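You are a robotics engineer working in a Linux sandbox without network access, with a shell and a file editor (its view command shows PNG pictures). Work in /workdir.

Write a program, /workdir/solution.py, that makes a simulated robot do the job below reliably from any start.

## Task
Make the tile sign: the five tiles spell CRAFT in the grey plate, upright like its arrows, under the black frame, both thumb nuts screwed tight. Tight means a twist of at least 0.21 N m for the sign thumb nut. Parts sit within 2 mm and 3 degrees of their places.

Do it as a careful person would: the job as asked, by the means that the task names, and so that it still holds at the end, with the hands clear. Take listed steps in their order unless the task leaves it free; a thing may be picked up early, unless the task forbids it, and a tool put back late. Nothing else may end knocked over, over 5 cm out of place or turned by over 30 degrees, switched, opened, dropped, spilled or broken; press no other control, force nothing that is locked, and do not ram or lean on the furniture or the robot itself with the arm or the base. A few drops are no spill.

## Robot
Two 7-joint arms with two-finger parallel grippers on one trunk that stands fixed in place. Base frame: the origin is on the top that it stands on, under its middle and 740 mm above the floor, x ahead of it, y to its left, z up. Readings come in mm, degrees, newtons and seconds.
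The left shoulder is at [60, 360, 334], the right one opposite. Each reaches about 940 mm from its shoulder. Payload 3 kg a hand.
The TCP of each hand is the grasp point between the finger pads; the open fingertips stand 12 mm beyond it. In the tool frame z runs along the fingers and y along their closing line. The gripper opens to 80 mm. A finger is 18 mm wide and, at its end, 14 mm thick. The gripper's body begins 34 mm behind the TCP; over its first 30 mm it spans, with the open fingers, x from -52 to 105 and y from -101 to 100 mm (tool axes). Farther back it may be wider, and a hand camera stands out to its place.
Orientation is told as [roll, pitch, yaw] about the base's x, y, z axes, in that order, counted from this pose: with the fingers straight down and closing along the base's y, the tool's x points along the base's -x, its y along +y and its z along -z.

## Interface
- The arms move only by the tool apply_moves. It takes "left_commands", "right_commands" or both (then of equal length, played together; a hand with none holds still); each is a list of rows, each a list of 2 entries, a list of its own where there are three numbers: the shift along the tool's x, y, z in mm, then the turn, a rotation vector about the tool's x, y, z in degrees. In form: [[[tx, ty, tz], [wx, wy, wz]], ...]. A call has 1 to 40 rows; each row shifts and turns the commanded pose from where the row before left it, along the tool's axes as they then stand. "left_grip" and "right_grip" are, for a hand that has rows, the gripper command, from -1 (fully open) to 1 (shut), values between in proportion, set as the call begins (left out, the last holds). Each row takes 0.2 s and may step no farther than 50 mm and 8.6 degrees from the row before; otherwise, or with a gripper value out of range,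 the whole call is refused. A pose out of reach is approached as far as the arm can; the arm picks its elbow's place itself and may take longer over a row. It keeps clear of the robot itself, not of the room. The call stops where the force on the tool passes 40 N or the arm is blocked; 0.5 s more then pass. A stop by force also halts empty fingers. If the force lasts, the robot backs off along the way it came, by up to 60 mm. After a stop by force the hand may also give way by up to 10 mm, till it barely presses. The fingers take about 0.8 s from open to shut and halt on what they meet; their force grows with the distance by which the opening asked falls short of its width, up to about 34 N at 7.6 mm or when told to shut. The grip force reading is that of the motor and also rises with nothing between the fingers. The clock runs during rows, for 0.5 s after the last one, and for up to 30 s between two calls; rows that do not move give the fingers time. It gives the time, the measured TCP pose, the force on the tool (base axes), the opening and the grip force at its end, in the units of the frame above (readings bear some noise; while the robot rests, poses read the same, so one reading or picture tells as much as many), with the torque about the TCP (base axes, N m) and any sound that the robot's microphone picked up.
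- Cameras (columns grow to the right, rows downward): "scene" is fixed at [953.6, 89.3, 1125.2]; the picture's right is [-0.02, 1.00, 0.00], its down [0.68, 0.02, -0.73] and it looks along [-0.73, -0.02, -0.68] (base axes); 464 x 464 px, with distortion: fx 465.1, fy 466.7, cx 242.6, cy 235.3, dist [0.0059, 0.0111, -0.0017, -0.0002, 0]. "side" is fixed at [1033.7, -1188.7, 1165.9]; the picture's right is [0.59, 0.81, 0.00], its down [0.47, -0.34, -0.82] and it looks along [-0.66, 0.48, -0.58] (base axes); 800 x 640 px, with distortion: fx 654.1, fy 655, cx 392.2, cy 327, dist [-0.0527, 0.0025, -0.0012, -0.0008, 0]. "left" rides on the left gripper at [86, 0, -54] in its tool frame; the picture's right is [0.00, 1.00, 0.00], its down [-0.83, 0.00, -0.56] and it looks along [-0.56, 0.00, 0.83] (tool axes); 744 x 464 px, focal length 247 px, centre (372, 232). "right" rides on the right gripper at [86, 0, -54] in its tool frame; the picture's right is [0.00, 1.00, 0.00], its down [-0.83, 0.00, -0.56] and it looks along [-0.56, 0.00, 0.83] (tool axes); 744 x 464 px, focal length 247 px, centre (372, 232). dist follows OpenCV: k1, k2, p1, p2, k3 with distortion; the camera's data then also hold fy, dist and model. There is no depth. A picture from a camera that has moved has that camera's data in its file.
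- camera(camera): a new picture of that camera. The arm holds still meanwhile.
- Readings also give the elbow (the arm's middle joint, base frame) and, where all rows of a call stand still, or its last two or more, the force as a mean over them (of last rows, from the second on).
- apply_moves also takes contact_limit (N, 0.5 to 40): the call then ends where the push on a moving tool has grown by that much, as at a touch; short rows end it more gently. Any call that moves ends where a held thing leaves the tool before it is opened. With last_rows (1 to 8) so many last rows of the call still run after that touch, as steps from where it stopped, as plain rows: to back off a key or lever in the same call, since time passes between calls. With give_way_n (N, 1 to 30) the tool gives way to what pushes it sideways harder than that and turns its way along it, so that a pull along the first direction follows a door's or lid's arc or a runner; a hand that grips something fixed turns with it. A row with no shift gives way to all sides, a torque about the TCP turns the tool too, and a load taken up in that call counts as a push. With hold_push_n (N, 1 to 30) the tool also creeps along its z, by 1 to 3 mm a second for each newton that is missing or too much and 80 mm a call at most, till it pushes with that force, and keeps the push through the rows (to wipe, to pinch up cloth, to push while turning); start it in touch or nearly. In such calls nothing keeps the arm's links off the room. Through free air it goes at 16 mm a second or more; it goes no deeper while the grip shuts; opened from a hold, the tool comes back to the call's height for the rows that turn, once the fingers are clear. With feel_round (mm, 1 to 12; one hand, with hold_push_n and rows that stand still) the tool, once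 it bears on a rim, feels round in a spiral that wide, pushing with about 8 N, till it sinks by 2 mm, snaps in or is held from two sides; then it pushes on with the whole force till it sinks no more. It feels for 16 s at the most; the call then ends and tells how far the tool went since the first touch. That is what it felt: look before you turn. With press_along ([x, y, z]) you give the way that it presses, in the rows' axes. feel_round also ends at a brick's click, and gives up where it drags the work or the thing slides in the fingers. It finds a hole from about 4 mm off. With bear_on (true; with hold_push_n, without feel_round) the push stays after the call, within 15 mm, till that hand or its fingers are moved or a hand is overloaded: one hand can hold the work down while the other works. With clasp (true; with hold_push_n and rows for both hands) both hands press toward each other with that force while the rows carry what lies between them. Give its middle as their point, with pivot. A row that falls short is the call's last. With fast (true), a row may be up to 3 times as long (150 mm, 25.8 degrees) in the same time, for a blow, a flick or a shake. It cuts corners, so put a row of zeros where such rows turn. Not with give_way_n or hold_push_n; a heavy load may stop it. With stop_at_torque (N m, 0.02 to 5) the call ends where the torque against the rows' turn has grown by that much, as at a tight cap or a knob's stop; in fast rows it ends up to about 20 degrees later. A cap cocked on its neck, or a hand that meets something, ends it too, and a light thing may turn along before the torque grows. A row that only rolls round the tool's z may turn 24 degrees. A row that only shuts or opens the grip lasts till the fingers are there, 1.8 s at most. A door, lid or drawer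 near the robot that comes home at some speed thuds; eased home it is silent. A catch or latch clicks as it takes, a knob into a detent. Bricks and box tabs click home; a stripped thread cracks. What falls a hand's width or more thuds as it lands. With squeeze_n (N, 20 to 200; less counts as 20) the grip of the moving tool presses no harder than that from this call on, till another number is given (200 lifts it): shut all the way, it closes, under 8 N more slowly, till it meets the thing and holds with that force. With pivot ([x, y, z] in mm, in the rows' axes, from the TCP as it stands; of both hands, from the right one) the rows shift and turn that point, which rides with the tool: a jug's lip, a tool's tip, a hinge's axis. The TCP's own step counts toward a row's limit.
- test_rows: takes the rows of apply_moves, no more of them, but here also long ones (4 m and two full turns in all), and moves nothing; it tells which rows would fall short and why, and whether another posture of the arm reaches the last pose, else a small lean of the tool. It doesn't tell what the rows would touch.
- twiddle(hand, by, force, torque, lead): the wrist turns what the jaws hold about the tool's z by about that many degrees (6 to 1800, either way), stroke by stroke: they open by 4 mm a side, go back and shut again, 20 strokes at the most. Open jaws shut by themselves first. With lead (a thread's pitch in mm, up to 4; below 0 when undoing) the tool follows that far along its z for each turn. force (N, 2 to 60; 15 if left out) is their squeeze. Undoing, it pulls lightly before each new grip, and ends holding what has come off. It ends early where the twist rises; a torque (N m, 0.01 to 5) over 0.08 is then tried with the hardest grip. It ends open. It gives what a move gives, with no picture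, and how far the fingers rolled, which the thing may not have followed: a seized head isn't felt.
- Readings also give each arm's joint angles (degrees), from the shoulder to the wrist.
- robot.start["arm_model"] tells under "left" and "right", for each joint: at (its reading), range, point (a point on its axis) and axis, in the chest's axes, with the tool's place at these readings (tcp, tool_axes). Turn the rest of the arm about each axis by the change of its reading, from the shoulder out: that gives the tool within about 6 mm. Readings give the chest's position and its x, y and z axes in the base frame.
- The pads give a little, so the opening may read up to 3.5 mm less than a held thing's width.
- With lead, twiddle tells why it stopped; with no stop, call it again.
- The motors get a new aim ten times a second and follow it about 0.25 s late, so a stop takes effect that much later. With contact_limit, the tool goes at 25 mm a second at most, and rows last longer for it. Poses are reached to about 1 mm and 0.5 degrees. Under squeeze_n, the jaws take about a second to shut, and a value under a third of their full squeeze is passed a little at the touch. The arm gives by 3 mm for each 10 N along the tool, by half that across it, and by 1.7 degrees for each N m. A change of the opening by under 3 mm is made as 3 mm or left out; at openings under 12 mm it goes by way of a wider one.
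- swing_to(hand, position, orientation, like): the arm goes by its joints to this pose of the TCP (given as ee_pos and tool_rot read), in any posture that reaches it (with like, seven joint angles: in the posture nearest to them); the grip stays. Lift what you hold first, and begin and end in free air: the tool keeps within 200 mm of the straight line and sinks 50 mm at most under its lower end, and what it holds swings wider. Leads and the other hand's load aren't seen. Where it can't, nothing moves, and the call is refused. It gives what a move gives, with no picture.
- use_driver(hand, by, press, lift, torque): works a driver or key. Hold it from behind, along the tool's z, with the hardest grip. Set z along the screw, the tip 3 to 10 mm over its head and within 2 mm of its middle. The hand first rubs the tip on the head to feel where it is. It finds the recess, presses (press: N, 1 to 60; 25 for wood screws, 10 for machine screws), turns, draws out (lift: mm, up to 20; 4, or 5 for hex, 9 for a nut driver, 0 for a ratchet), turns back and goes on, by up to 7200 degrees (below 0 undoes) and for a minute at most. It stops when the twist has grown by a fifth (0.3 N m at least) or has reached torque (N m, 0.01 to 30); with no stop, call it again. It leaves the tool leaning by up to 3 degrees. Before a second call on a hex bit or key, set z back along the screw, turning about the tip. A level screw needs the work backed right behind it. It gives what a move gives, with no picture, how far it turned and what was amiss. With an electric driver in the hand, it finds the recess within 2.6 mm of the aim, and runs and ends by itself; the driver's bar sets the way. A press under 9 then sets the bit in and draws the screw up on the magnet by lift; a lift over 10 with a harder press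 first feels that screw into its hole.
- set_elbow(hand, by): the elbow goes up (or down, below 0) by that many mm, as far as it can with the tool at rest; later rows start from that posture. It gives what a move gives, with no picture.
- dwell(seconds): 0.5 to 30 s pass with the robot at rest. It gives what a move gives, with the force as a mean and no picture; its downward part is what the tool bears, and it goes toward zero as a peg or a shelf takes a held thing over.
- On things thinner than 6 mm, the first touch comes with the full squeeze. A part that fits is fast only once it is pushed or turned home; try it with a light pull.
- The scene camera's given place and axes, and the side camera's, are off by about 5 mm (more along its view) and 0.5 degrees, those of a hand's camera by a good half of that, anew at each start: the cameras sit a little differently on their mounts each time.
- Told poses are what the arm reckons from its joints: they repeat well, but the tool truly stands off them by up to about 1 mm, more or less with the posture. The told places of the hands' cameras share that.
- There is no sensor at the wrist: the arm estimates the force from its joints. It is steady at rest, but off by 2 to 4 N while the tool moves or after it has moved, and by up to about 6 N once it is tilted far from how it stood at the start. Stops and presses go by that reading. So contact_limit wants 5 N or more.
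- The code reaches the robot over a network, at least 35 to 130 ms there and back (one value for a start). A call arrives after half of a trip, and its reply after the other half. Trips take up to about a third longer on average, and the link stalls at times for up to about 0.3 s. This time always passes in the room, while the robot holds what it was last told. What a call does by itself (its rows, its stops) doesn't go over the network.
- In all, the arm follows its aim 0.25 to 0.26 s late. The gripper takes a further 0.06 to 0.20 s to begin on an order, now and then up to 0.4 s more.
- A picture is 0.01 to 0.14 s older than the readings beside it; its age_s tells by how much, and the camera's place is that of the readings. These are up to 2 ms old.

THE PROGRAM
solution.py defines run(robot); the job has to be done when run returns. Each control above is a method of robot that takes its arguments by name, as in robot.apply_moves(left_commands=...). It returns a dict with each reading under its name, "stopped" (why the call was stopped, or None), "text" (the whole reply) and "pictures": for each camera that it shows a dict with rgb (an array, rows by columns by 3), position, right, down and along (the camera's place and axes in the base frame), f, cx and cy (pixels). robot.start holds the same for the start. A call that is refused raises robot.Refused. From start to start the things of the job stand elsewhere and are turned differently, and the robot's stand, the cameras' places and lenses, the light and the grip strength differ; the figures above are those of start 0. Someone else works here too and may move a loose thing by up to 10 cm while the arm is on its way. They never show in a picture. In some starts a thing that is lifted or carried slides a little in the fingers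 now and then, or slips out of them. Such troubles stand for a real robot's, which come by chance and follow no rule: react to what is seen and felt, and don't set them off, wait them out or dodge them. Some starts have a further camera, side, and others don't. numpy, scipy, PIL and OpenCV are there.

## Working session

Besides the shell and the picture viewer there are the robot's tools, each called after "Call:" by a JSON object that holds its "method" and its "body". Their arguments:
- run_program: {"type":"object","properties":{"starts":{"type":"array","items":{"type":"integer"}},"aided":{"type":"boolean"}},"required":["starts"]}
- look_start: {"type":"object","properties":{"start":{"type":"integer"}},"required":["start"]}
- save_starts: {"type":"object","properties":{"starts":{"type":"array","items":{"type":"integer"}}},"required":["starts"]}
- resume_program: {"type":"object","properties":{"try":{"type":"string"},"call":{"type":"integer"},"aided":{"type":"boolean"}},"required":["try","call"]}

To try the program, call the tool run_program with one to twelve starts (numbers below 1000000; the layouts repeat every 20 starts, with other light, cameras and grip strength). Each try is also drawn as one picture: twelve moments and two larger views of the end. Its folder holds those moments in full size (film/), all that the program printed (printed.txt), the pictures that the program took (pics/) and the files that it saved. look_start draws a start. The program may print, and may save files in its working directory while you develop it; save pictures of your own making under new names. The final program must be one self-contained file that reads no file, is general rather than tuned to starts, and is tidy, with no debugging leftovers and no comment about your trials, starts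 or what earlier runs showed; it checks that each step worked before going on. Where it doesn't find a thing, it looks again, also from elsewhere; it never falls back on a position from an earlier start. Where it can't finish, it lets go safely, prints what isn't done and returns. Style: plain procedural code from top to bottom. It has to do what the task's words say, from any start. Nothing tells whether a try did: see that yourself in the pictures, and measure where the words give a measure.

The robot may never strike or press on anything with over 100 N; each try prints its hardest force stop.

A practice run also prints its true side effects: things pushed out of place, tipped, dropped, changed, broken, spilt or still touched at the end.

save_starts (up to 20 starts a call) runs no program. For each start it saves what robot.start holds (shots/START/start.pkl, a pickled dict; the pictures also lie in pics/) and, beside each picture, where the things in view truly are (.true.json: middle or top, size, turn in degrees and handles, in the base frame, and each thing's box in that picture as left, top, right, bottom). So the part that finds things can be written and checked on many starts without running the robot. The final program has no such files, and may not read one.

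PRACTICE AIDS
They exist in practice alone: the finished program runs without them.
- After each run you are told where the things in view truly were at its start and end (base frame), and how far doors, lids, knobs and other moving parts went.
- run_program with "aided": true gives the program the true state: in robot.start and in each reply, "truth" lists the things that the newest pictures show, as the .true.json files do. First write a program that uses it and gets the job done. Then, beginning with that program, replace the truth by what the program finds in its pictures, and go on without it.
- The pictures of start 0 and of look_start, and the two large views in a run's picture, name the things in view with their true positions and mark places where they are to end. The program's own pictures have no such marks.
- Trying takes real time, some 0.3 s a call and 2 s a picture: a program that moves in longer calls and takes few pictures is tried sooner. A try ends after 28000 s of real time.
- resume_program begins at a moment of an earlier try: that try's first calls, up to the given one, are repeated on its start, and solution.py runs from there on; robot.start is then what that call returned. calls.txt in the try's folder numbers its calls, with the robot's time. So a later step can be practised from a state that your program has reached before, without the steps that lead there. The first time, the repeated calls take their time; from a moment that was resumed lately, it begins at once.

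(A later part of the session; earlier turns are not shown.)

```bash
cd /workdir && wc -l p*.py && cat p0.py && cat p4.py
```

```text
    45 p0.py
   297 p1.py
   285 p1_before.py
   265 p2.py
   221 p2_old.py
   175 p3.py
   601 p4.py
   428 p4_old.py
  2317 total
"""Makes the tile sign: five letter tiles into the plate, the frame over them, two thumb nuts tight.

Things are found by matching their edges in the pictures of the hand cameras. Lengths are in mm, angles in
degrees, and a pose is a 4 x 4 matrix in the base frame. A part's origin is the middle of its top face.
"""
import itertools

import cv2
import numpy as np
from scipy.spatial.transform import Rotation

# ---------------------------------------------------------------- the parts

WORD = "CRAFT"
PITCH = 58.0
PLATE_TOP = 11.0
TILE_HALF, TILE_THICK = 26.7, 10.0
FRAME_THICK, RAIL_MIDDLE, RAIL_WIDTH, WINDOW = 6.0, 33.2, 18.2, (140.1, 24.15)
STUD_AT, STUD_TOP = 160.0, 39.0
NUT_RADIUS, NUT_DISC, NUT_HEIGHT = 14.35, 9.9, 15.0
NUTS = ("first nut", "second nut")
HUES = {"C": 0, "R": 52, "A": 125, "F": 203, "T": 273}
ARROW = [(0, 16.7), (-11.8, 1.6), (-4.25, 1.6), (-4.25, -17), (4.25, -17), (4.25, 1.6), (11.8, 1.6)]
LETTERS = {
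    "C": [(-6.4, 16.4), (-9.9, 14.2), (-12.0, 12.4), (-14.8, 6.9), (-15.3, 4.4), (-15.4, -2.4), (-14.7, -6.2),
          (-13.4, -9.6), (-11.9, -11.7), (-9.1, -14.3), (-4.1, -16.3), (0.6, -16.6), (5.2, -16.5),
          (10.9, -15.2), (12.1, -14.0), (12.7, -12.4), (12.7, -9.6), (11.4, -5.6), (10.2, -4.6), (9.0, -4.6),
          (2.7, -6.4), (1.1, -6.4), (-0.1, -5.8), (-1.7, -2.8), (-1.9, 2.5), (-0.9, 5.9), (1.1, 7.5),
          (3.4, 7.5), (9.2, 6.2), (11.1, 6.7), (12.0, 8.6), (12.9, 11.9), (12.5, 15.4), (9.8, 17.3),
          (5.2, 18.1), (-0.8, 18.0)],
    "R": [(-15.0, 15.3), (-15.3, 13.4), (-15.1, -14.3), (-13.9, -15.0), (-12.0, -15.3), (-3.4, -14.5),
          (-2.8, -13.3), (-2.9, -5.6), (-2.5, -5.2), (-2.0, -6.0), (0.4, -13.7), (1.1, -14.8), (6.9, -15.3),
          (10.9, -14.8), (13.4, -13.9), (13.9, -12.8), (13.6, -11.1), (9.3, -3.2), (9.3, -2.8), (11.9, 0.6),
          (12.6, 2.6), (13.0, 5.5), (12.8, 10.3), (10.8, 13.8), (6.5, 16.0), (1.0, 16.5), (-11.9, 16.3)],
    "A": [(5.0, 15.7), (-3.4, 15.8), (-6.9, 15.2), (-8.7, 14.4), (-16.7, -12.1), (-15.9, -13.2), (-14.1, -13.8),
          (-11.1, -14.4), (-4.7, -14.0), (-3.7, -13.1), (-3.4, -10.3), (-2.1, -9.7), (0.4, -9.8), (1.0, -12.9),
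          (2.4, -13.9), (10.5, -14.5), (12.6, -13.8), (13.9, -13.0), (13.3, -10.1), (6.0, 14.4)],
    "F": [(11.1, 17.9), (-9.6, 17.9), (-12.3, 17.4), (-13.4, 15.9), (-13.3, -12.7), (-13.1, -16.3),
          (-10.4, -16.8), (-5.9, -16.7), (0.3, -15.8), (0.3, -5.7), (8.5, -5.8), (9.4, -5.1), (10.3, -2.0),
          (10.3, 2.1), (9.8, 4.0), (8.3, 4.3), (0.8, 3.9), (0.2, 4.3), (0.2, 7.0), (0.8, 7.2), (10.5, 6.7),
          (11.1, 7.5), (11.6, 11.1), (11.5, 16.4)],
    "T": [(-14.1, 17.3), (-14.9, 16.5), (-15.6, 13.8), (-15.8, 8.5), (-15.1, 5.6), (-13.9, 4.9), (-8.6, 5.0),
          (-8.0, 4.5), (-8.0, -15.0), (-7.0, -15.8), (0.7, -15.8), (4.6, -15.1), (5.2, -14.5), (5.1, 4.6),
          (5.7, 5.1), (10.6, 5.1), (11.9, 5.9), (13.0, 11.5), (12.5, 16.7), (11.6, 17.2)],
}


# ---------------------------------------------------------------- picking up

def width_of(name):
    return 2 * NUT_RADIUS if name in NUTS else RAIL_WIDTH if name == "frame" else 2 * TILE_HALF


def grasps(name, pose):
    """The ways to hold a thing: the tool's pose in the thing's frame, and whether it can be fitted held so."""
    if name == "frame":
        return [(pointing_down((0, rail, FINGERTIP - depth), yaw), True)
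                for rail in (-RAIL_MIDDLE, RAIL_MIDDLE) for yaw in (0, 180) for depth in (10.0, 4.8)]
    if name in HUES:
        depth, yaws = 8.5, range(0, 360, 90)
    elif tilt_of(pose) < 12:
        depth, yaws = 9.0, np.arange(0, 360, 30) - yaw_of(pose)
    else:
        depth, yaws = 7.0, np.degrees(np.arctan2(pose[2, 1], pose[2, 0])) + np.array([0, 180])
    ways = []
    for yaw in yaws:
        grasp = pointing_down((0, 0, 0), yaw)
        tool = pose @ grasp
        lean = np.degrees(np.arctan2(tool[2, 0], -tool[2, 2]))
        for kept in {float(np.clip(lean, -most / 3, most)) for most in (30, 18)}:
            bent = grasp @ pose_of(axes=turn("y", kept - lean))
            bent = pose_of((0, 0, -depth), bent[:3, :3]) @ pose_of((0, 0, -FINGERTIP))
            ways.append((bent, abs(lean - kept) < 3 and (name in NUTS or yaw % 180 == 0)))
    return ways


def crowding(job, name, tool):
    """How many mm the open hand at this pose lacks to be clear of the other things."""
    inner = width_of(name) / 2
    points = carry(tool, [(x, side * y, FINGERTIP) for x in (-9, 0, 9) for side in (-1, 1)
                          for y in np.linspace(inner + 1, inner + 20, 4)]
                   + [(x, y, -34) for x in np.linspace(-52, 105, 6) for y in np.linspace(-100, 100, 9)])
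    lack = max(16 - points[24:, 2].min(), -0.5 - points[:24, 2].min(), 0)
    for neighbour, pose in job["where"].items():
        if neighbour != name and neighbour not in job["held"].values():
            local, extent = carry(np.linalg.inv(pose), points), solid(neighbour).max(0)
            gap = (np.linalg.norm(local[:, :2], axis=1) - extent[0] if neighbour in NUTS
                   else (np.abs(local[:, :2]) - extent[:2]).max(1))
            lack = max(lack, np.minimum(3 - gap, 1 - local[:, 2]).max())
    return lack


def studs_free(job):
    return [end for end in (-1, 1) if end not in job["screwed"].values()]


def over_stud(job, hand, end):
    """The best tool pose for setting a nut on this stud, and its effort."""
    plate = job["where"]["plate"]
    position = (*stud_tip(job, end)[:2, 3], NUT_VIEW_HEIGHT)
    tools = [pointing_down(position, yaw_of(plate) + spin) for spin in (60, 120, -60, -120)]
    return min(((effort(hand, tool), tool) for tool in tools), key=lambda pair: pair[0])


def place_of(job, name, pose=None):
    """Where a tile or the frame belongs; the frame the way round that is nearer to pose."""
    plate = job["where"]["plate"]
    if name in HUES:
        return plate @ pocket(name)
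    return plate @ pose_of((0, 0, TILE_THICK + FRAME_THICK), turn("z", 180 * (pose[:3, 0] @ plate[:3, 0] < 0)))


def effort_to_fit(job, hand, name, pose, grasp):
    if name in NUTS:
        return min(over_stud(job, hand, end)[0] for end in studs_free(job))
    tool = place_of(job, name, pose) @ grasp
    cost = effort(hand, tool)
    if name == "frame" and np.isfinite(cost + effort(hand, pose @ grasp)):
        cost += 100 * (np.ptp([easiest_posture(hand, end)[1][6] for end in (tool, pose @ grasp)]) > 150)
    return cost


def choose_grasp(job, name):
    """The easiest hand and grasp that the robot can reach, and whether the thing can go straight to its place."""
    pose, options = job["where"][name], []
    for hand in HANDS:
        for grasp, fits in grasps(name, pose):
            tool = pose @ grasp
            onward = effort_to_fit(job, hand, name, pose, grasp) if fits else np.inf
            failures = sum(who == hand and angle_between(tool, old) < 20 and apart(tool, old) < 25
                           for who, old in job["failed"])
            cost = (effort(hand, tool) + min(onward, 14) + 4 * crowding(job, name, tool) + 8 * failures
                    + 0.3 * (hand in job["parked"]) + 0.2 * tilt_between(grasp) + 0.2 * grasp[2, 3])
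            if np.isfinite(cost):
                options.append((cost, hand, grasp, onward < 14))
    for _, hand, grasp, direct in sorted(options, key=lambda option: option[0]):
        park(job, other(hand))
        if some_posture_reaches(job, hand, pose @ grasp):
            return hand, grasp, direct
    return None


def tilt_between(grasp):
    """How far a grasp leans from square to the thing's top."""
    return 180 - tilt_of(grasp)


def near_view(tool):
    """From where the hand takes a close look at what it is to grasp."""
    return shifted(tool, -tool[:3, 2] * max(CARRY_HEIGHT - tool[2, 3], 30) / -tool[2, 2])


def across(hand, pose):
    """From where the hand sees all of the plate or the frame."""
    return min((pointing_down((*pose[:2, 3], SWING_HEIGHT), yaw_of(pose) + spin) for spin in (90, -90)),
               key=lambda tool: effort(hand, tool))


def look_closely(job, hand, name):
    """Finds a thing again from where the hand is, or from nearby. Forgets its place if it is not found."""
    old = job["where"].pop(name)
    for post in viewpoints(hand, job["aim"][hand]):
        if post is job["aim"][hand] or travel(job, hand, post):
            view = look(job, hand)
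            for radius in (25, 140):
                pose = spot(job, name, view, old[:3, 3], radius)
                if pose is not None:
                    job["where"][name] = pose
                    return pose
    return None


def matching(name, pose, old):
    """The same pose of a symmetric thing, turned to be like the old one."""
    spins = np.arange(0, 360, 2) if name in NUTS else (0, 180) if name == "frame" else (0,)
    return min((pose @ pose_of(axes=turn("z", spin)) for spin in spins), key=lambda new: angle_between(new, old))


def holding(job, hand):
    name = job["held"][hand]
    return name is not None and abs(opening(job, hand) - width_of(name)) < 4.5


def let_go(job, hand):
    """Opens the fingers a little and draws the hand back."""
    set_fingers(job, hand, opening(job, hand) + 12)
    job["held"][hand] = None
    follow(job, hand, [near_view(job["aim"][hand])], 20.0)


def pick_up(job, name):
    """One attempt to grasp a thing. Returns the hand and whether it can go straight to its place, or None."""
    choice = choose_grasp(job, name)
    if choice is None:
        del job["where"][name]
        return None
    hand, grasp, direct = choice
    old = job["where"][name]
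    job["failed"].append((hand, old @ grasp))
    set_fingers(job, hand, width_of(name) + 13)
    arrived = travel(job, hand, across(hand, old) if name == "frame" else near_view(old @ grasp))
    pose = look_closely(job, hand, name) if arrived else None
    if pose is None:
        return None
    pose = matching(name, pose, old)
    tool = pose @ grasp
    if apart(pose, old) > 14 or angle_between(pose, old) > 9:
        job["failed"].pop()
        return None
    if not travel(job, hand, near_view(tool)) or not within_reach(job, hand, [tool]):
        return None
    stopped = follow(job, hand, [tool @ pose_of((0, 0, -14))], 15.0)
    stopped = stopped or follow(job, hand, [tool], 4.0, contact_limit=7)
    if stopped and np.linalg.norm(tool_pose(job, hand)[:3, 3] - tool[:3, 3]) > 2.5:
        follow(job, hand, [near_view(tool)], 20.0)
        return None
    set_fingers(job, hand, 0)
    job["held"][hand] = name
    if not holding(job, hand):
        let_go(job, hand)
        return None
    middle = carry(np.linalg.inv(tool_pose(job, hand)), pose[:3, 3])
    middle[1] = np.linalg.inv(grasp)[1, 3]
    job["grasp"][hand] = np.linalg.inv(pose_of(middle, grasp[:3, :3].T))
    job["failed"].pop()
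    return hand, direct


def held_pose(job, hand):
    return tool_pose(job, hand) @ np.linalg.inv(job["grasp"][hand])


def see_in_hand(job, hand, view):
    """Measures how a tile or nut lies in the fingers, between which it can only slide and tip."""
    name, expected, axes = job["held"][hand], held_pose(job, hand), view["tool"][:3, :3]
    edges = edges_of(job, name)

    def fitted(guess, tip):
        return fit(edges, guess, [view], (4, 1, 3, 0.2, tip, 0.2), (6, 4, 2, 1.5, 1.5), axes=axes)

    pose, _, share, count = fitted(expected, 5)
    least = 12 if name in NUTS else 22
    if share < 0.85 or count < least:
        turns = [axes @ turn("y", pitch) @ axes.T @ expected[:3, :3] for pitch in range(-45, 46, 6)]
        fits = [fitted(guess, 5) for guess in sightings(view, edges, turns, expected[:3, 3], 30, 1.0, 4)]
        pose, _, share, count = max(fits + [(pose, None, share, count)], key=lambda result: result[2])
    if share < 0.7 or count < least:
        return False
    if name in NUTS and angle_between(pose, expected) < 5:
        pose = fitted(pose_of(pose[:3, 3], expected[:3, :3]), 0.2)[0]
    job["grasp"][hand] = np.linalg.inv(pose) @ view["tool"]
    return True


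# ---------------------------------------------------------------- putting down

def free_spot(job, hand, room):
    """A place on the bare table that both arms reach and that has this much room round it."""
    steps = np.arange(-TABLE_RADIUS, TABLE_RADIUS + 1, TABLE_CELL)
    points = TABLE_MIDDLE + np.stack(np.broadcast_arrays(steps[None], steps[:, None], 0.0), -1)
    bare = (job["bare"] > 0).astype(np.uint8)
    for name, pose in job["where"].items():
        if name not in job["held"].values():
            cells = (carry(pose, solid(name))[:, :2] - points[0, 0, :2]) / TABLE_CELL
            cv2.fillConvexPoly(bare, cv2.convexHull(np.round(cells).astype(np.int32)), 0)
    clearance = cv2.distanceTransform(cv2.medianBlur(bare, 3), cv2.DIST_L2, 5) * TABLE_CELL
    reach = [np.linalg.norm(points[..., :2] - SHOULDER[side][:2], axis=2) for side in HANDS]
    cost = (20 * np.maximum(room - clearance, 0) + 0.3 * np.linalg.norm(points - job["aim"][hand][:3, 3], axis=2)
            + sum(10 * np.maximum(350 - far, 0) + 2 * np.maximum(far - 700, 0) for far in reach))
    return points.reshape(-1, 3)[np.argmin(cost)]


def set_down(job, hand):
    """Lays what the hand holds on a free part of the table, or else back where it came from."""
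    name, grasp = job["held"][hand], job["grasp"][hand]
    height = NUT_HEIGHT if name in NUTS else FRAME_THICK if name == "frame" else TILE_THICK
    position = free_spot(job, hand, 70) + (0, 0, height)
    lean = np.clip(np.degrees(np.arctan2(grasp[2, 0], -grasp[2, 2])), -8, 25)
    tools = []
    for spin in range(0, 360, 30):
        axes = turn("z", heading(job["aim"][hand]) + spin) @ DOWN @ turn("y", lean)
        tools.append(pose_of(position - axes @ np.linalg.inv(grasp)[:3, 3], axes))
    tools.sort(key=lambda tool: effort(hand, tool) + angle_between(tool, job["aim"][hand]) / 100)
    for tool in ([] if name == "frame" else tools[:3]) + [job["where"][name] @ grasp]:
        if not holding(job, hand) or travel(job, hand, lifted(tool)):
            break
    if holding(job, hand) and apart(job["aim"][hand], tool) < 3:
        follow(job, hand, [shifted(tool, (0, 0, 16))], 15.0)
    for _ in range(3):
        before = tool_pose(job, hand)[2, 3]
        if not holding(job, hand) or sink(job, hand, tool[2, 3] - 3) < 5 or before - tool_pose(job, hand)[2, 3] < 1.5:
            break
    job["where"][name] = held_pose(job, hand)
    let_go(job, hand)


def see_plate(job, view, radius=130):
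    """Updates the plate's pose from a view. Tells whether it was seen."""
    pose, share = refine(job, "plate", job["where"]["plate"], [view])
    if share < (0.55 if apart(pose, job["where"]["plate"]) < 2 else 0.8):
        pose = spot(job, "plate", view, job["where"]["plate"][:3, 3], radius)
    if pose is not None:
        job["where"]["plate"] = levelled(pose)
    return pose is not None


def seated(job, name, pose):
    place = place_of(job, name, pose)
    return apart(pose, place) < 1.8 and angle_between(pose, place) < 2.8 and abs(pose[2, 3] - place[2, 3]) < 2.2


def sight_load(job, hand, tool):
    """Carries a tile or nut to this pose and looks at it and at the plate. Tells whether it is held well enough."""
    name, load_seen, plate_seen = job["held"][hand], False, False
    for post in viewpoints(hand, tool):
        if not travel(job, hand, post) or not holding(job, hand):
            return False
        view = look(job, hand)
        load_seen = see_in_hand(job, hand, view) or load_seen
        plate_seen = plate_seen or see_plate(job, hiding(view, carry(held_pose(job, hand), solid(name))))
        if load_seen and plate_seen:
            grasp = job["grasp"][hand]
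            return (tilt_between(grasp) < 9 and abs(grasp[0, 3]) < 6 and 0 < grasp[2, 3] < 9
                    and (post is tool or travel(job, hand, tool) and holding(job, hand)))
    return False


def lay_tile(job, hand):
    """Carries the held tile over its pocket, lines it up by eye and sets it in. Tells whether it came so far."""
    letter = job["held"][hand]
    for _ in range(4):
        planned = place_of(job, letter) @ job["grasp"][hand]
        if not sight_load(job, hand, at_height(planned, CARRY_HEIGHT)):
            return False
        goal = place_of(job, letter) @ job["grasp"][hand]
        if apart(goal, planned) > 10:
            continue
        line_up(job, hand, shifted(goal, (0, 0, 12)))
        if sink(job, hand, goal[2, 3] - 0.5, 7) < 4.5 and holding(job, hand):
            job["where"][letter] = held_pose(job, hand)
            let_go(job, hand)
            return True
    return False


def check_tile(job, hand, letter):
    """Tells whether the tile lies in its pocket."""
    for post in viewpoints(hand, job["aim"][hand]):
        if post is job["aim"][hand] or travel(job, hand, post):
            view = look(job, hand)
            pose = spot(job, letter, view, job["where"][letter][:3, 3], 20)
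            if pose is not None:
                job["where"][letter] = pose
                if see_plate(job, hiding(view, carry(pose, solid(letter)))):
                    return seated(job, letter, pose)
    return False


def watch_plate(job, hand, holder):
    """Posts an open hand beyond the plate's end, clear of the holder's place, and has it look along the plate."""
    plate = job["where"]["plate"]
    outward = plate[:3, 0] * np.sign(plate[1, 0]) * SIDE[hand]
    distance = 215 if holder[:3, 0] @ outward < 0 else 265
    set_fingers(job, hand, 80)
    for height in (90, 135, 180):
        posts = [pointing_down(plate[:3, 3] + distance * outward + side * plate[:3, 1] + (0, 0, height),
                               np.degrees(np.arctan2(-outward[1], -outward[0]))) for side in (0, -30, 30, -60, 60, -90, 90)]
        posts = sorted(posts, key=lambda post: effort(hand, post) + apart(post, posts[0]) / 20)
        if any(travel(job, hand, post) for post in posts[:3]) and see_plate(
                job, hiding(look(job, hand), carry(held_pose(job, other(hand)), solid("frame")))):
            return True
    return False


def see_frame_in_hand(job, hand):
    """Has the other hand measure how the frame lies in this one's fingers."""
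    tool = tool_pose(job, hand)
    view = hiding(look(job, other(hand)), carry(tool, [(x, y, z) for x, y in rectangle(30, 104) for z in (-32, -120)]))
    view = hiding(view, carry(tool, [(x, y, z) for x, y in rectangle(12, 32) for z in (13, -34)]))
    expected, edges = held_pose(job, hand), frame_edges_end_on()
    fits = [fit(edges, expected @ pose_of((slide, 0, -drop), turn("y", tip)), [view], (2, 1, 0.3, 0.1, 1, 0.5),
                (4, 2.5, 1.5, 1.5), axes=expected[:3, :3])
            for slide in (0, -3, 3) for drop in (0, 3, 6) for tip in (0, -1.5, 1.5, -3, 3)]
    pose, _, share, count = max(fits, key=lambda result: result[2] - 0.02 * angle_between(result[0], expected)
                                - 0.015 * np.linalg.norm(result[0][:3, 3] - expected[:3, 3]))
    if share < 0.5 or count < 12:
        return False
    job["grasp"][hand] = np.linalg.inv(pose) @ tool
    return True


def lay_frame(job, hand):
    aside = at_height(levelled(held_pose(job, hand)) @ job["grasp"][hand], CARRY_HEIGHT)
    clear = STUD_TOP - PLATE_TOP - TILE_THICK

    def goal():
        return place_of(job, "frame", held_pose(job, hand)) @ job["grasp"][hand]

    for along in (0, 0, 1.0, -1.0, 0, 1.8, -1.8):
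        if not travel(job, hand, aside) or not holding(job, hand):
            return False
        if not watch_plate(job, other(hand), goal()):
            return False
        if not travel(job, hand, at_height(goal(), CARRY_HEIGHT)) or not holding(job, hand):
            return False
        for height, leeway in ((7, 0.5), (2.5, 0.13)):
            if not see_frame_in_hand(job, hand):
                return False
            line_up(job, hand, shifted(goal(), along * job["where"]["plate"][:3, 0] + (0, 0, clear + height)), leeway)
        if sink(job, hand, goal()[2, 3] + clear - 6) > 2.5 or not see_frame_in_hand(job, hand):
            continue
        if tilt_of(held_pose(job, hand)) > 0.9:
            continue
        sink(job, hand, max(goal()[2, 3] - 0.3, PLATE_TOP + TILE_THICK + FINGERTIP + 0.5), 8)
        job["where"]["frame"] = held_pose(job, hand)
        let_go(job, hand)
        return True
    return False


def check_frame(job, hand, name):
    park(job, other(hand))
    if not travel(job, hand, across(hand, job["where"]["plate"])):
        return False
    view = look(job, hand)
    pose = spot(job, name, view, job["where"][name][:3, 3], 25)
    if pose is None:
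        return False
    job["where"][name] = pose
    return see_plate(dict(job, done=job["done"] + [name]), view) and seated(job, name, pose)


# ---------------------------------------------------------------- the nuts

PROBES = [(0, 0), (1.2, 0), (-1.2, 0), (0.6, 1), (-0.6, -1), (-0.6, 1), (0.6, -1), (1.8, 1), (-1.8, -1), (-1.8, 1),
          (1.8, -1), (0, 2), (0, -2)]
NUT_SEATED = PLATE_TOP + TILE_THICK + FRAME_THICK + NUT_HEIGHT
NUT_VIEW_HEIGHT, NUT_OPENING, STROKE, LEAD, TIGHT = 78.0, 41.0, 240.0, 1.0, 0.21


def stud_tip(job, end):
    return job["where"]["plate"] @ pose_of((end * STUD_AT, 0, STUD_TOP - PLATE_TOP))


def set_nut(job, hand):
    """Carries the held nut over a free stud, feels it onto the stud and lets go. Tells whether it came so far."""
    name = job["held"][hand]
    end = min(studs_free(job), key=lambda end: over_stud(job, hand, end)[0])
    for _ in range(4):
        planned = over_stud(job, hand, end)[1]
        if not sight_load(job, hand, planned):
            return False
        goal = pose_of(stud_tip(job, end)[:3, 3] + (0, 0, NUT_HEIGHT), levelled(held_pose(job, hand))[:3, :3])
        goal = goal @ job["grasp"][hand]
        if apart(goal, planned) > 10:
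            continue
        for x, y in PROBES:
            line_up(job, hand, goal @ pose_of((x, y, -3.5)))
            short = sink(job, hand, goal[2, 3] - 9, 9)
            if not holding(job, hand):
                return False
            if short < 5.5:
                job["where"][name] = held_pose(job, hand)
                let_go(job, hand)
                return True
    return False


def mid_stroke(hand, nut):
    """The tool over a nut with the arm's last joint in the middle of its range."""
    bearing = np.degrees(np.arctan2(*(nut[1::-1, 3] - SHOULDER[hand][1::-1])))
    return pointing_down((*nut[:2, 3], NUT_VIEW_HEIGHT), bearing + SIDE[hand] * (JOINT_LOW[6] + JOINT_HIGH[6]) / 2)


def turning_hand(job, name):
    """The hand that has the most room to turn this nut."""
    nut = job["where"][name]
    return min(HANDS, key=lambda hand: effort(hand, mid_stroke(hand, nut)) + 0.3 * (hand in job["parked"])
               + max(430 - from_shoulder(hand, nut), 0) / 20)


def roll(job, hand, width, by, step=24.0, descent=0.0):
    """Sets the fingers, then turns the tool about its own axis, clockwise above 0. Returns why it stopped, or None."""
    count = int(abs(by) / step) + 1
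    rows = [STILL, [[0.0, 0.0, descent], [0.0, 0.0, 0.0]]] + [[[0.0, 0.0, 0.0], [0.0, 0.0, by / count]]] * count
    stopped = act(job, "apply_moves", **{hand + "_commands": rows, hand + "_grip": 1 - width / 40})["stopped"]
    goal = job["aim"][hand] @ pose_of((0, 0, descent), turn("z", by))
    job["aim"][hand] = tool_pose(job, hand) if stopped else goal
    return stopped


def roll_to(job, hand, middle, angle):
    """Turns the open hand to this angle, clockwise from the middle of its stroke."""
    return roll(job, hand, NUT_OPENING, angle - ((heading(middle) - heading(job["aim"][hand]) + 180) % 360 - 180))


def above_nut(job, hand, name):
    return apart(job["aim"][hand], job["where"][name]) < 12 and abs(job["aim"][hand][2, 3] - NUT_VIEW_HEIGHT) < 5


def see_on_stud(job, hand, name):
    """Places a nut on a stud by looking at it from two sides. Tells whether it is there."""
    nut, views = levelled(job["where"][name]), []
    middle = mid_stroke(hand, nut)
    park(job, other(hand))
    if not above_nut(job, hand, name) and not travel(job, hand, middle):
        return False
    for angle in (75, -75):
        roll_to(job, hand, middle, angle)
        views.append(look(job, hand))
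    starts = [guess for rise in (0, 3, 6) for view in views
              for guess in sightings(view, nut_edges(), [np.eye(3)], (*nut[:2, 3], NUT_SEATED + rise), 20, 0.7, 1)]
    fits = [fit(nut_edges(), start, views, (4, 4, 4, 0, 0, 0), (7, 4, 2, 1.5, 1.5)) for start in [nut] + starts]
    share, pose = max(((share * (-2.5 < pose[2, 3] - NUT_SEATED < 9), pose) for pose, _, share, _ in fits),
                      key=lambda pair: pair[0])
    if share > 0.5:
        job["where"][name] = pose
        any(see_plate(job, hiding(view, carry(pose, solid(name)))) for view in views)
    return share > 0.5


def check_nut(job, _, name):
    """Tells whether the nut is on a stud, and notes on which."""
    hand = turning_hand(job, name)
    end = min(studs_free(job), key=lambda end: apart(job["where"][name], stud_tip(job, end)))
    if see_on_stud(job, hand, name) and apart(job["where"][name], stud_tip(job, end)) < 6:
        job["screwed"][name] = end
    else:
        look_closely(job, hand, name)
    return name in job["screwed"]


def twist_borne(job, hand):
    """Turns the nut a little further and lets go. Returns the twist that the tool sheds as it does."""
    roll(job, hand, 0, 7.5, 4.0)
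    loaded = job["now"][hand + "_moment"][2]
    set_fingers(job, hand, NUT_OPENING)
    return loaded - job["now"][hand + "_moment"][2]


def screw_down(job, hand, middle):
    """Runs the nut between the fingers down, stroke by stroke, and then turns it slowly as far as the pads' hold
    takes it. Tells whether it bears the twist asked for."""
    lowest = NUT_SEATED + 2
    strokes = int(np.ceil((job["aim"][hand][2, 3] - lowest) / LEAD * 360 / STROKE)) + 1
    for stroke in range(strokes + 4):
        descent = float(np.clip(job["aim"][hand][2, 3] - lowest, 0, LEAD * STROKE / 360))
        by, step = (STROKE, 24.0) if stroke < strokes else (STROKE / 2, 6.0)
        if (roll_to(job, hand, middle, -STROKE / 2) or roll(job, hand, 0, by, step, descent)
                or abs(opening(job, hand) - 2 * NUT_RADIUS) > 4.5):
            return False
        if stroke >= strokes and any(twist_borne(job, hand) >= TIGHT for _ in range(8)):
            return True
    return False


def tighten(job, name):
    """Screws down a nut that is on its stud. Tells whether it is tight and sits on the frame."""
    hand = turning_hand(job, name)
    seen = above_nut(job, hand, name)
    for _ in range(3):
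        if not seen and not see_on_stud(job, hand, name):
            continue
        nut = job["where"][name]
        grip = pointing_down((*nut[:2, 3], max(nut[2, 3], NUT_SEATED) + 2), heading(job["aim"][hand]))
        line_up(job, hand, shifted(grip, (0, 0, 13)))
        tight = sink(job, hand, grip[2, 3]) < 2 and screw_down(job, hand, mid_stroke(hand, nut))
        set_fingers(job, hand, NUT_OPENING)
        follow(job, hand, [at_height(job["aim"][hand], NUT_VIEW_HEIGHT)], 20.0)
        seen = see_on_stud(job, hand, name)
        if tight and seen and job["where"][name][2, 3] < NUT_SEATED + 2:
            return True
    return False


# ---------------------------------------------------------------- the job

def bring(job, name, fit_in, check):
    """Brings a thing to its place, finding it anew whenever it has been moved or has slipped."""
    for _ in range(14):
        if name not in job["where"] and not survey(job, [name]):
            return False
        picked = pick_up(job, name)
        if picked is None:
            continue
        hand, direct = picked
        if direct and fit_in(job, hand):
            if check(job, hand, name):
                return True
        elif holding(job, hand):
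            set_down(job, hand)
        else:
            job["where"][name] = at_height(levelled(held_pose(job, hand)), 20)
            let_go(job, hand)
            look_closely(job, hand, name)
    return False


def begin(robot):
    job = {"robot": robot, "now": robot.start, "where": {}, "done": [], "screwed": {}, "failed": [], "parked": set(),
           "surveys": itertools.count(),
           "held": dict.fromkeys(HANDS), "grasp": {}, "mount": {hand: np.zeros(6) for hand in HANDS},
           "bare": np.zeros((int(2 * TABLE_RADIUS / TABLE_CELL) + 1,) * 2, int)}
    job["aim"] = {hand: tool_pose(job, hand) for hand in HANDS}
    return job


def get_ready(job):
    """Finds the parts and calibrates both hand cameras on the plate."""
    survey(job, ["plate", "frame", *WORD, *NUTS])
    for hand in HANDS:
        if not any(("plate" in job["where"] and not again or survey(job, ["plate"])) and calibrate(job, hand)
                   for again in range(3)):
            return False
    return True


def assemble(job):
    for name in [*WORD, "frame", *NUTS]:
        if name in job["done"]:
            continue
        if name in NUTS:
            done = bring(job, name, set_nut, check_nut) and tighten(job, name)
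        elif name == "frame":
            done = bring(job, name, lay_frame, check_frame)
        else:
            done = bring(job, name, lay_tile, check_tile)
        if not done:
            return
        job["done"].append(name)


def run(robot):
    job = begin(robot)
    try:
        if get_ready(job):
            assemble(job)
    except robot.Refused as refusal:
        print("A call was refused:", refusal)
    for hand in HANDS:
        if holding(job, hand):
            set_down(job, hand)
    for hand in HANDS:
        park(job, hand)
    left = [name for name in [*WORD, "frame", *NUTS] if name not in job["done"]]
    print("Not done: " + ", ".join(left) if left else "The sign is made.")
```

```bash
cd /workdir && cat p1.py
```

```text
# ---------------------------------------------------------------- poses

def turn(axis, degrees):
    return Rotation.from_euler(axis, degrees, degrees=True).as_matrix()


def pose_of(position=(0, 0, 0), axes=np.eye(3)):
    pose = np.eye(4)
    pose[:3, :3], pose[:3, 3] = axes, position
    return pose


def shifted(pose, by):
    return pose_of(pose[:3, 3] + by, pose[:3, :3])


def at_height(pose, z):
    return shifted(pose, (0, 0, z - pose[2, 3]))


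def carry(pose, points):
    return np.asarray(points, float) @ pose[:3, :3].T + pose[:3, 3]


def yaw_of(pose):
    return np.degrees(np.arctan2(pose[1, 0] - pose[0, 1], pose[0, 0] + pose[1, 1]))


def tilt_of(pose):
    return np.degrees(np.arccos(np.clip(pose[2, 2], -1, 1)))


def levelled(pose):
    return pose_of(pose[:3, 3], turn("z", yaw_of(pose)))


def angle_between(a, b):
    return np.degrees(Rotation.from_matrix(a[:3, :3].T @ b[:3, :3]).magnitude())


def apart(a, b):
    """Distance between two poses as seen from above."""
    return np.linalg.norm(a[:2, 3] - b[:2, 3])


# ---------------------------------------------------------------- edge models

def outline(corners, spacing, z=0.0, wall=0.0, bright=0, plain=False):
    """Samples of a polygon that has its material on the left. A row holds the point, the tangent, the height
    of the wall under the edge, whether the material is the brighter side (1), the darker (-1) or either, and
    whether wall and top look alike."""
    corners = np.array(corners, float)
    sides = np.roll(corners, -1, 0) - corners
    lengths = np.linalg.norm(sides, axis=1)
    ends = np.cumsum(lengths)
    count = int(round(ends[-1] / spacing))
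    along = (np.arange(count) + 0.5) * ends[-1] / count
    side = np.searchsorted(ends, along)
    tangents = sides[side] / lengths[side, None]
    points = corners[side] + tangents * (along - ends[side] + lengths[side])[:, None]
    ones = np.ones((count, 1))
    return np.hstack([points, z * ones, tangents, 0 * ones, wall * ones, bright * ones, plain * ones])


def rectangle(half_x, half_y):
    return np.array([(-half_x, -half_y), (half_x, -half_y), (half_x, half_y), (-half_x, half_y)])


def circle(radius, x=0.0):
    angles = np.linspace(0, 2 * np.pi, 48, endpoint=False)
    return np.column_stack([x + radius * np.cos(angles), radius * np.sin(angles)])


def block(half_x, half_y, height):
    return np.array([(x, y, z) for x, y in rectangle(half_x, half_y) for z in (0, -height)])


def pocket(letter):
    """Where a tile belongs, in the plate's frame."""
    return pose_of(((WORD.index(letter) - 2) * PITCH, 0, TILE_THICK))


def letter_edges(letter):
    return outline(LETTERS[letter], 1.5, bright=1)


def plate_edges(done):
    """The plate with the parts that are in place. Its own rim is told by its skyline."""
    if "frame" in done:
        parts = [frame_edges(TILE_THICK + FRAME_THICK)]
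    else:
        parts = [outline(rectangle(175.7, 42.2), 5.0, z=-0.7, wall=0.1)]
    for letter in WORD:
        middle = pocket(letter)[:2, 3]
        if letter in done:
            parts.append(outline(LETTERS[letter] + middle, 4.0, z=TILE_THICK, bright=1))
        else:
            parts.append(outline(ARROW + middle, 2.5, bright=-1))
    return np.vstack(parts)


def frame_edges(z=0.0):
    return np.vstack([outline(rectangle(175.8, 42.3), 4.0, z, wall=5.6, plain=True),
                      outline(rectangle(*WINDOW)[::-1], 4.0, z, wall=5.6, plain=True)])


def frame_edges_end_on():
    """Seen from an end, the window's long walls may look dark or mirror the plate, so their middles stand for them."""
    edges = frame_edges()
    long_walls = np.abs(np.abs(edges[:, 1]) - WINDOW[1]) < 0.01
    edges[long_walls, 2], edges[long_walls, 6] = -FRAME_THICK / 2, 0
    return np.vstack([edges] + [outline(circle(3.4, end * STUD_AT)[::-1], 0.8, bright=1) for end in (-1, 1)])


def nut_edges():
    return np.vstack([outline(circle(NUT_RADIUS), 2.0, wall=NUT_DISC), outline(circle(3.2)[::-1], 1.2, bright=1)])


# ---------------------------------------------------------------- pictures

def make_view(picture, tool, opening, mount):
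    """A picture with its camera, corrected by mount (shift and turn in the camera's axes)."""
    left, _, right = np.linalg.svd(np.array([picture["right"], picture["down"], picture["along"]], float))
    view = {"image": cv2.GaussianBlur(np.asarray(picture["rgb"], np.float32), (0, 0), 0.6),
            "told": (np.array(picture["position"], float), left @ right), "mount": np.array(mount, float),
            "f": picture["f"], "centre": np.array([picture["cx"], picture["cy"]]) - 0.5, "tool": tool}
    view["free"] = np.zeros(view["image"].shape[:2], np.uint8)
    view["free"][4:-46, 4:-4] = 1
    margin = 1.0 if np.any(mount) else 5.0
    for side in (-1, 1):
        finger = [(x, side * (opening / 2 + y), z) for x in (-10 - margin, 10 + margin)
                  for y, z in ((-1 - margin, 12 + margin), (17 + margin, 12 + margin), (-1 - margin, -34), (34, -34))]
        view = hiding(view, carry(tool, finger))
    return view


def camera_of(view, mount=None):
    mount = view["mount"] if mount is None else mount
    position, axes = view["told"]
    return position + mount[:3] @ axes, Rotation.from_rotvec(mount[3:], degrees=True).as_matrix() @ axes


def project(view, points, mount=None):
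    position, axes = camera_of(view, mount)
    local = (points - position) @ axes.T
    return view["centre"] + view["f"] * local[..., :2] / np.maximum(local[..., 2:], 1.0)


def hiding(view, corners):
    """The view without the part of the picture that a convex body covers."""
    free = view["free"].copy()
    hull = cv2.convexHull(np.round(np.clip(project(view, corners), -5000, 5000)).astype(np.int32))
    cv2.fillConvexPoly(free, hull, 0)
    return dict(view, free=free)


def sample(image, pixels, how=cv2.INTER_LINEAR):
    pixels = np.clip(pixels, -1000, 2000).astype(np.float32)
    return cv2.remap(image, pixels[..., 0], pixels[..., 1], how)


def from_above(view, centre, radius, cell):
    """The level plane through centre as seen from above: its points, their colours and which of them are in view."""
    steps = np.arange(-round(radius / cell), round(radius / cell) + 1) * cell
    points = np.stack(np.broadcast_arrays(centre[0] + steps[None], centre[1] + steps[:, None], centre[2]), -1)
    pixels = project(view, points)
    return points, sample(view["image"], pixels), sample(view["free"], pixels, cv2.INTER_NEAREST)


def peaks(score, spacing, count):
    """Row and column of the highest local maxima."""
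    tops = np.argwhere((score >= cv2.dilate(score, np.ones((spacing, spacing), np.uint8))) & (score > 0))
    return [tuple(top) for top in tops[np.argsort(-score[tuple(tops.T)])[:count]]]


def sightings(view, edges, turns, centre, radius, cell, count):
    """Rough poses at which the picture's edges run like the model's, the likeliest first."""
    half = int(np.abs(np.linalg.norm(edges[:, :2], axis=1)).max() / cell) + 4
    points, colours, free = from_above(view, centre, (round(radius / cell) + half) * cell, cell / 2)
    colours = np.log(colours + 25)
    gx, gy = (cv2.Sobel(colours, cv2.CV_32F, *order, scale=0.25 / cell) for order in ((1, 0), (0, 1)))
    field = np.dstack([(gx * gx - gy * gy).sum(2), 2 * (gx * gy).sum(2)])
    field *= (cv2.erode(free, np.ones((3, 3), np.uint8)) / ((gx * gx + gy * gy).sum(2) + 0.006))[..., None]
    field = np.ascontiguousarray(cv2.GaussianBlur(field, (0, 0), 1.5)[::2, ::2])
    points = points[::2, ::2][half:-half, half:-half]
    eye = camera_of(view)[0] - np.asarray(centre)
    scores = []
    for axes in turns:
        ends = np.stack([edges[:, :3], edges[:, :3] + edges[:, 3:6]]) @ axes.T
        ends = eye[:2] + (ends[..., :2] - eye[:2]) * eye[2] / (eye[2] - ends[..., 2:])
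        angles = 2 * np.arctan2(*(ends[1] - ends[0]).T[::-1])
        cells = np.clip(np.round(ends[0] / cell).astype(int) + half, 0, 2 * half)
        template = np.zeros((2 * half + 1, 2 * half + 1, 2), np.float32)
        np.add.at(template, (cells[:, 1], cells[:, 0]), -np.column_stack([np.cos(angles), np.sin(angles)]))
        scores.append(cv2.matchTemplate(field, template, cv2.TM_CCORR))
    scores = np.array(scores)
    return [pose_of(points[top], turns[np.argmax(scores[(slice(None),) + top])])
            for top in peaks(scores.max(0), 7, count)]


def find_edges(view, edges, pose, reach):
    """Looks for each visible edge sample within reach pixels of where the pose puts it. Of a wall that faces the
    camera, the foot is sure to show, and the top may. Samples lost in glare don't count. Each row is given the
    contrast found there, since blur moves an edge toward its darker side."""
    points, tangents = carry(pose, edges[:, :3]), edges[:, 3:6] @ pose[:3, :3].T
    outward = np.cross(tangents, pose[:3, 2])
    pixels = project(view, points)
    run = project(view, points + tangents) - pixels
    run /= np.linalg.norm(run, axis=1, keepdims=True) + 1e-9
    normals = run[:, ::-1] * (-1, 1)
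    feet = edges.copy()
    feet[:, 2] -= edges[:, 6]
    foot_pixels = project(view, carry(pose, feet[:, :3]))
    facing = (edges[:, 6] > 0) & (((camera_of(view)[0] - points) * outward).sum(1) > 0)
    tall = facing & (np.abs(((foot_pixels - pixels) * normals).sum(1)) > 3.5)
    footed = tall | facing & (edges[:, 8] > 0)
    rows = np.vstack([edges[~facing], feet[footed], edges[tall]])
    pixels = np.vstack([pixels[~facing], foot_pixels[footed], pixels[tall]])
    normals = np.vstack([normals[~facing], normals[footed], normals[tall]])
    sure = np.arange(len(rows)) < len(rows) - tall.sum()
    shown = sample(view["free"], pixels[None], cv2.INTER_NEAREST)[0] > 0
    rows, pixels, normals, sure = rows[shown], pixels[shown], normals[shown], sure[shown]
    if not len(rows):
        return rows, pixels, normals, sure, sure, np.zeros(0)
    steps = np.arange(-reach - 1, reach + 1.1, 0.5)
    profile = sum(sample(view["image"], (pixels + aside * normals[:, ::-1] * (-1, 1))[:, None]
                         + steps[:, None] * normals[:, None], cv2.INTER_CUBIC) for aside in (-1, 0, 1)) / 3
    change = profile[:, :-2] - profile[:, 2:]
    strength = np.where(rows[:, 7:8] == 0, np.linalg.norm(change, axis=2) / 1.73, rows[:, 7:8] * change.mean(2))
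    steps = steps[2:-2]
    crest = (strength[:, 1:-1] >= strength[:, :-2]) & (strength[:, 1:-1] >= strength[:, 2:])
    best = np.argmax(crest * strength[:, 1:-1] / (1 + 0.5 * (steps / reach) ** 2), 1)
    index = np.arange(len(rows))
    before, top, after = (strength[index, best + k] for k in (0, 1, 2))
    offsets = steps[best] + 0.25 * np.clip((before - after) / (before - 2 * top + after - 1e-6), -2, 2)
    found = crest[index, best] & (top > 2.0 + 0.03 * profile.mean((1, 2)))
    grey = profile.mean(2)
    washed_out = grey.min(1) > 190
    inner, outer = (grey[index, np.clip(best + 2 + k, 0, grey.shape[1] - 1)] for k in (-3, 3))
    rows[:, 7] = np.tanh(1.5 * np.log((np.maximum(inner, 0) + 10) / (np.maximum(outer, 0) + 10)))
    return rows, pixels + offsets[:, None] * normals, normals, found & ~washed_out, sure & ~washed_out, offsets


def fit(edges, pose, views, slack, reaches=(5, 3, 2, 1.5, 1.5), mount_slack=(0,) * 6, axes=np.eye(3)):
    """Fits a pose, and with mount_slack also the camera's mount, to the edges in the views.
    slack: how far the pose may be off along and about the axes. Returns the pose, the mount, and the share and
    the number of the visible samples that lie on an edge, both for the worse of the model's two directions."""
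    spread = np.concatenate([slack, mount_slack, [0.4]])
    loose = np.flatnonzero(spread)
    values = np.zeros(13)

    def moved(x):
        spin = Rotation.from_rotvec(axes @ x[3:6], degrees=True).as_matrix()
        return pose_of(pose[:3, 3] + axes @ x[:3], spin @ pose[:3, :3])

    def seen_with(x):
        return [dict(view, mount=view["mount"] + x[6:12]) for view in views]

    def misses(x):
        now = moved(x)
        return np.concatenate([(((project(view, carry(now, rows[:, :3])) - hits) * normals).sum(1)
                                + x[12] * rows[:, 7])[found]
                               for view, (rows, hits, normals, found, _, _) in zip(seen_with(x), matches)])

    for reach in reaches:
        matches = [find_edges(view, edges, moved(values), reach) for view in seen_with(values)]
        miss = misses(values)
        if len(miss) < 12:
            return pose, views[0]["mount"], 0.0, 0.0
        slopes = np.column_stack([misses(values + 0.01 * np.eye(13)[k]) - miss for k in loose]) / 0.01
        step = np.zeros(len(loose))
        for scale in (1.0, 0.5, 0.3, 0.25):
            weights = 1 / (1 + ((miss + slopes @ step) / (scale * reach)) ** 2) ** 2 / (0.4 * reach) ** 2
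            step = -np.linalg.solve((slopes.T * weights) @ slopes + np.diag(spread[loose] ** -2.0),
                                    slopes.T @ (weights * miss) + values[loose] / spread[loose] ** 2)
        values[loose] += step
    on_edge, lengthwise = [], []
    for view in seen_with(values):
        rows, _, _, found, sure, offsets = find_edges(view, edges, moved(values), 3)
        on_edge.append((found & (np.abs(offsets - values[12] * rows[:, 7]) < 0.8))[sure])
        lengthwise.append((np.abs(rows[:, 3]) > 0.707)[sure])
    on_edge, lengthwise = np.concatenate(on_edge), np.concatenate(lengthwise)
    groups = [on_edge[lengthwise], on_edge[~lengthwise]]
    share = min([group.mean() for group in groups if len(group) > 5], default=0.0)
    return moved(values), views[0]["mount"] + values[6:12], share, min(group.sum() for group in groups)


def brass_spots(view, centre, radius, count):
    """Places whose colour stands out as brass does."""
    points, colours, free = from_above(view, centre, radius + 40, 2.0)
    red, green, blue = np.moveaxis(np.log(colours + 12), 2, 0)
    brass = np.clip(np.minimum(2 * green - red - blue, 6 * (red - green) + 0.6), 0, 0.9) * free
    around = cv2.morphologyEx(cv2.GaussianBlur(brass, (0, 0), 1.5), cv2.MORPH_TOPHAT, np.ones((21, 21), np.uint8))
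    score = cv2.GaussianBlur(around, (0, 0), 4) - cv2.GaussianBlur(around, (0, 0), 12) - 0.03
    return [points[20:-20, 20:-20][top] for top in peaks(score[20:-20, 20:-20], 15, count)]
```

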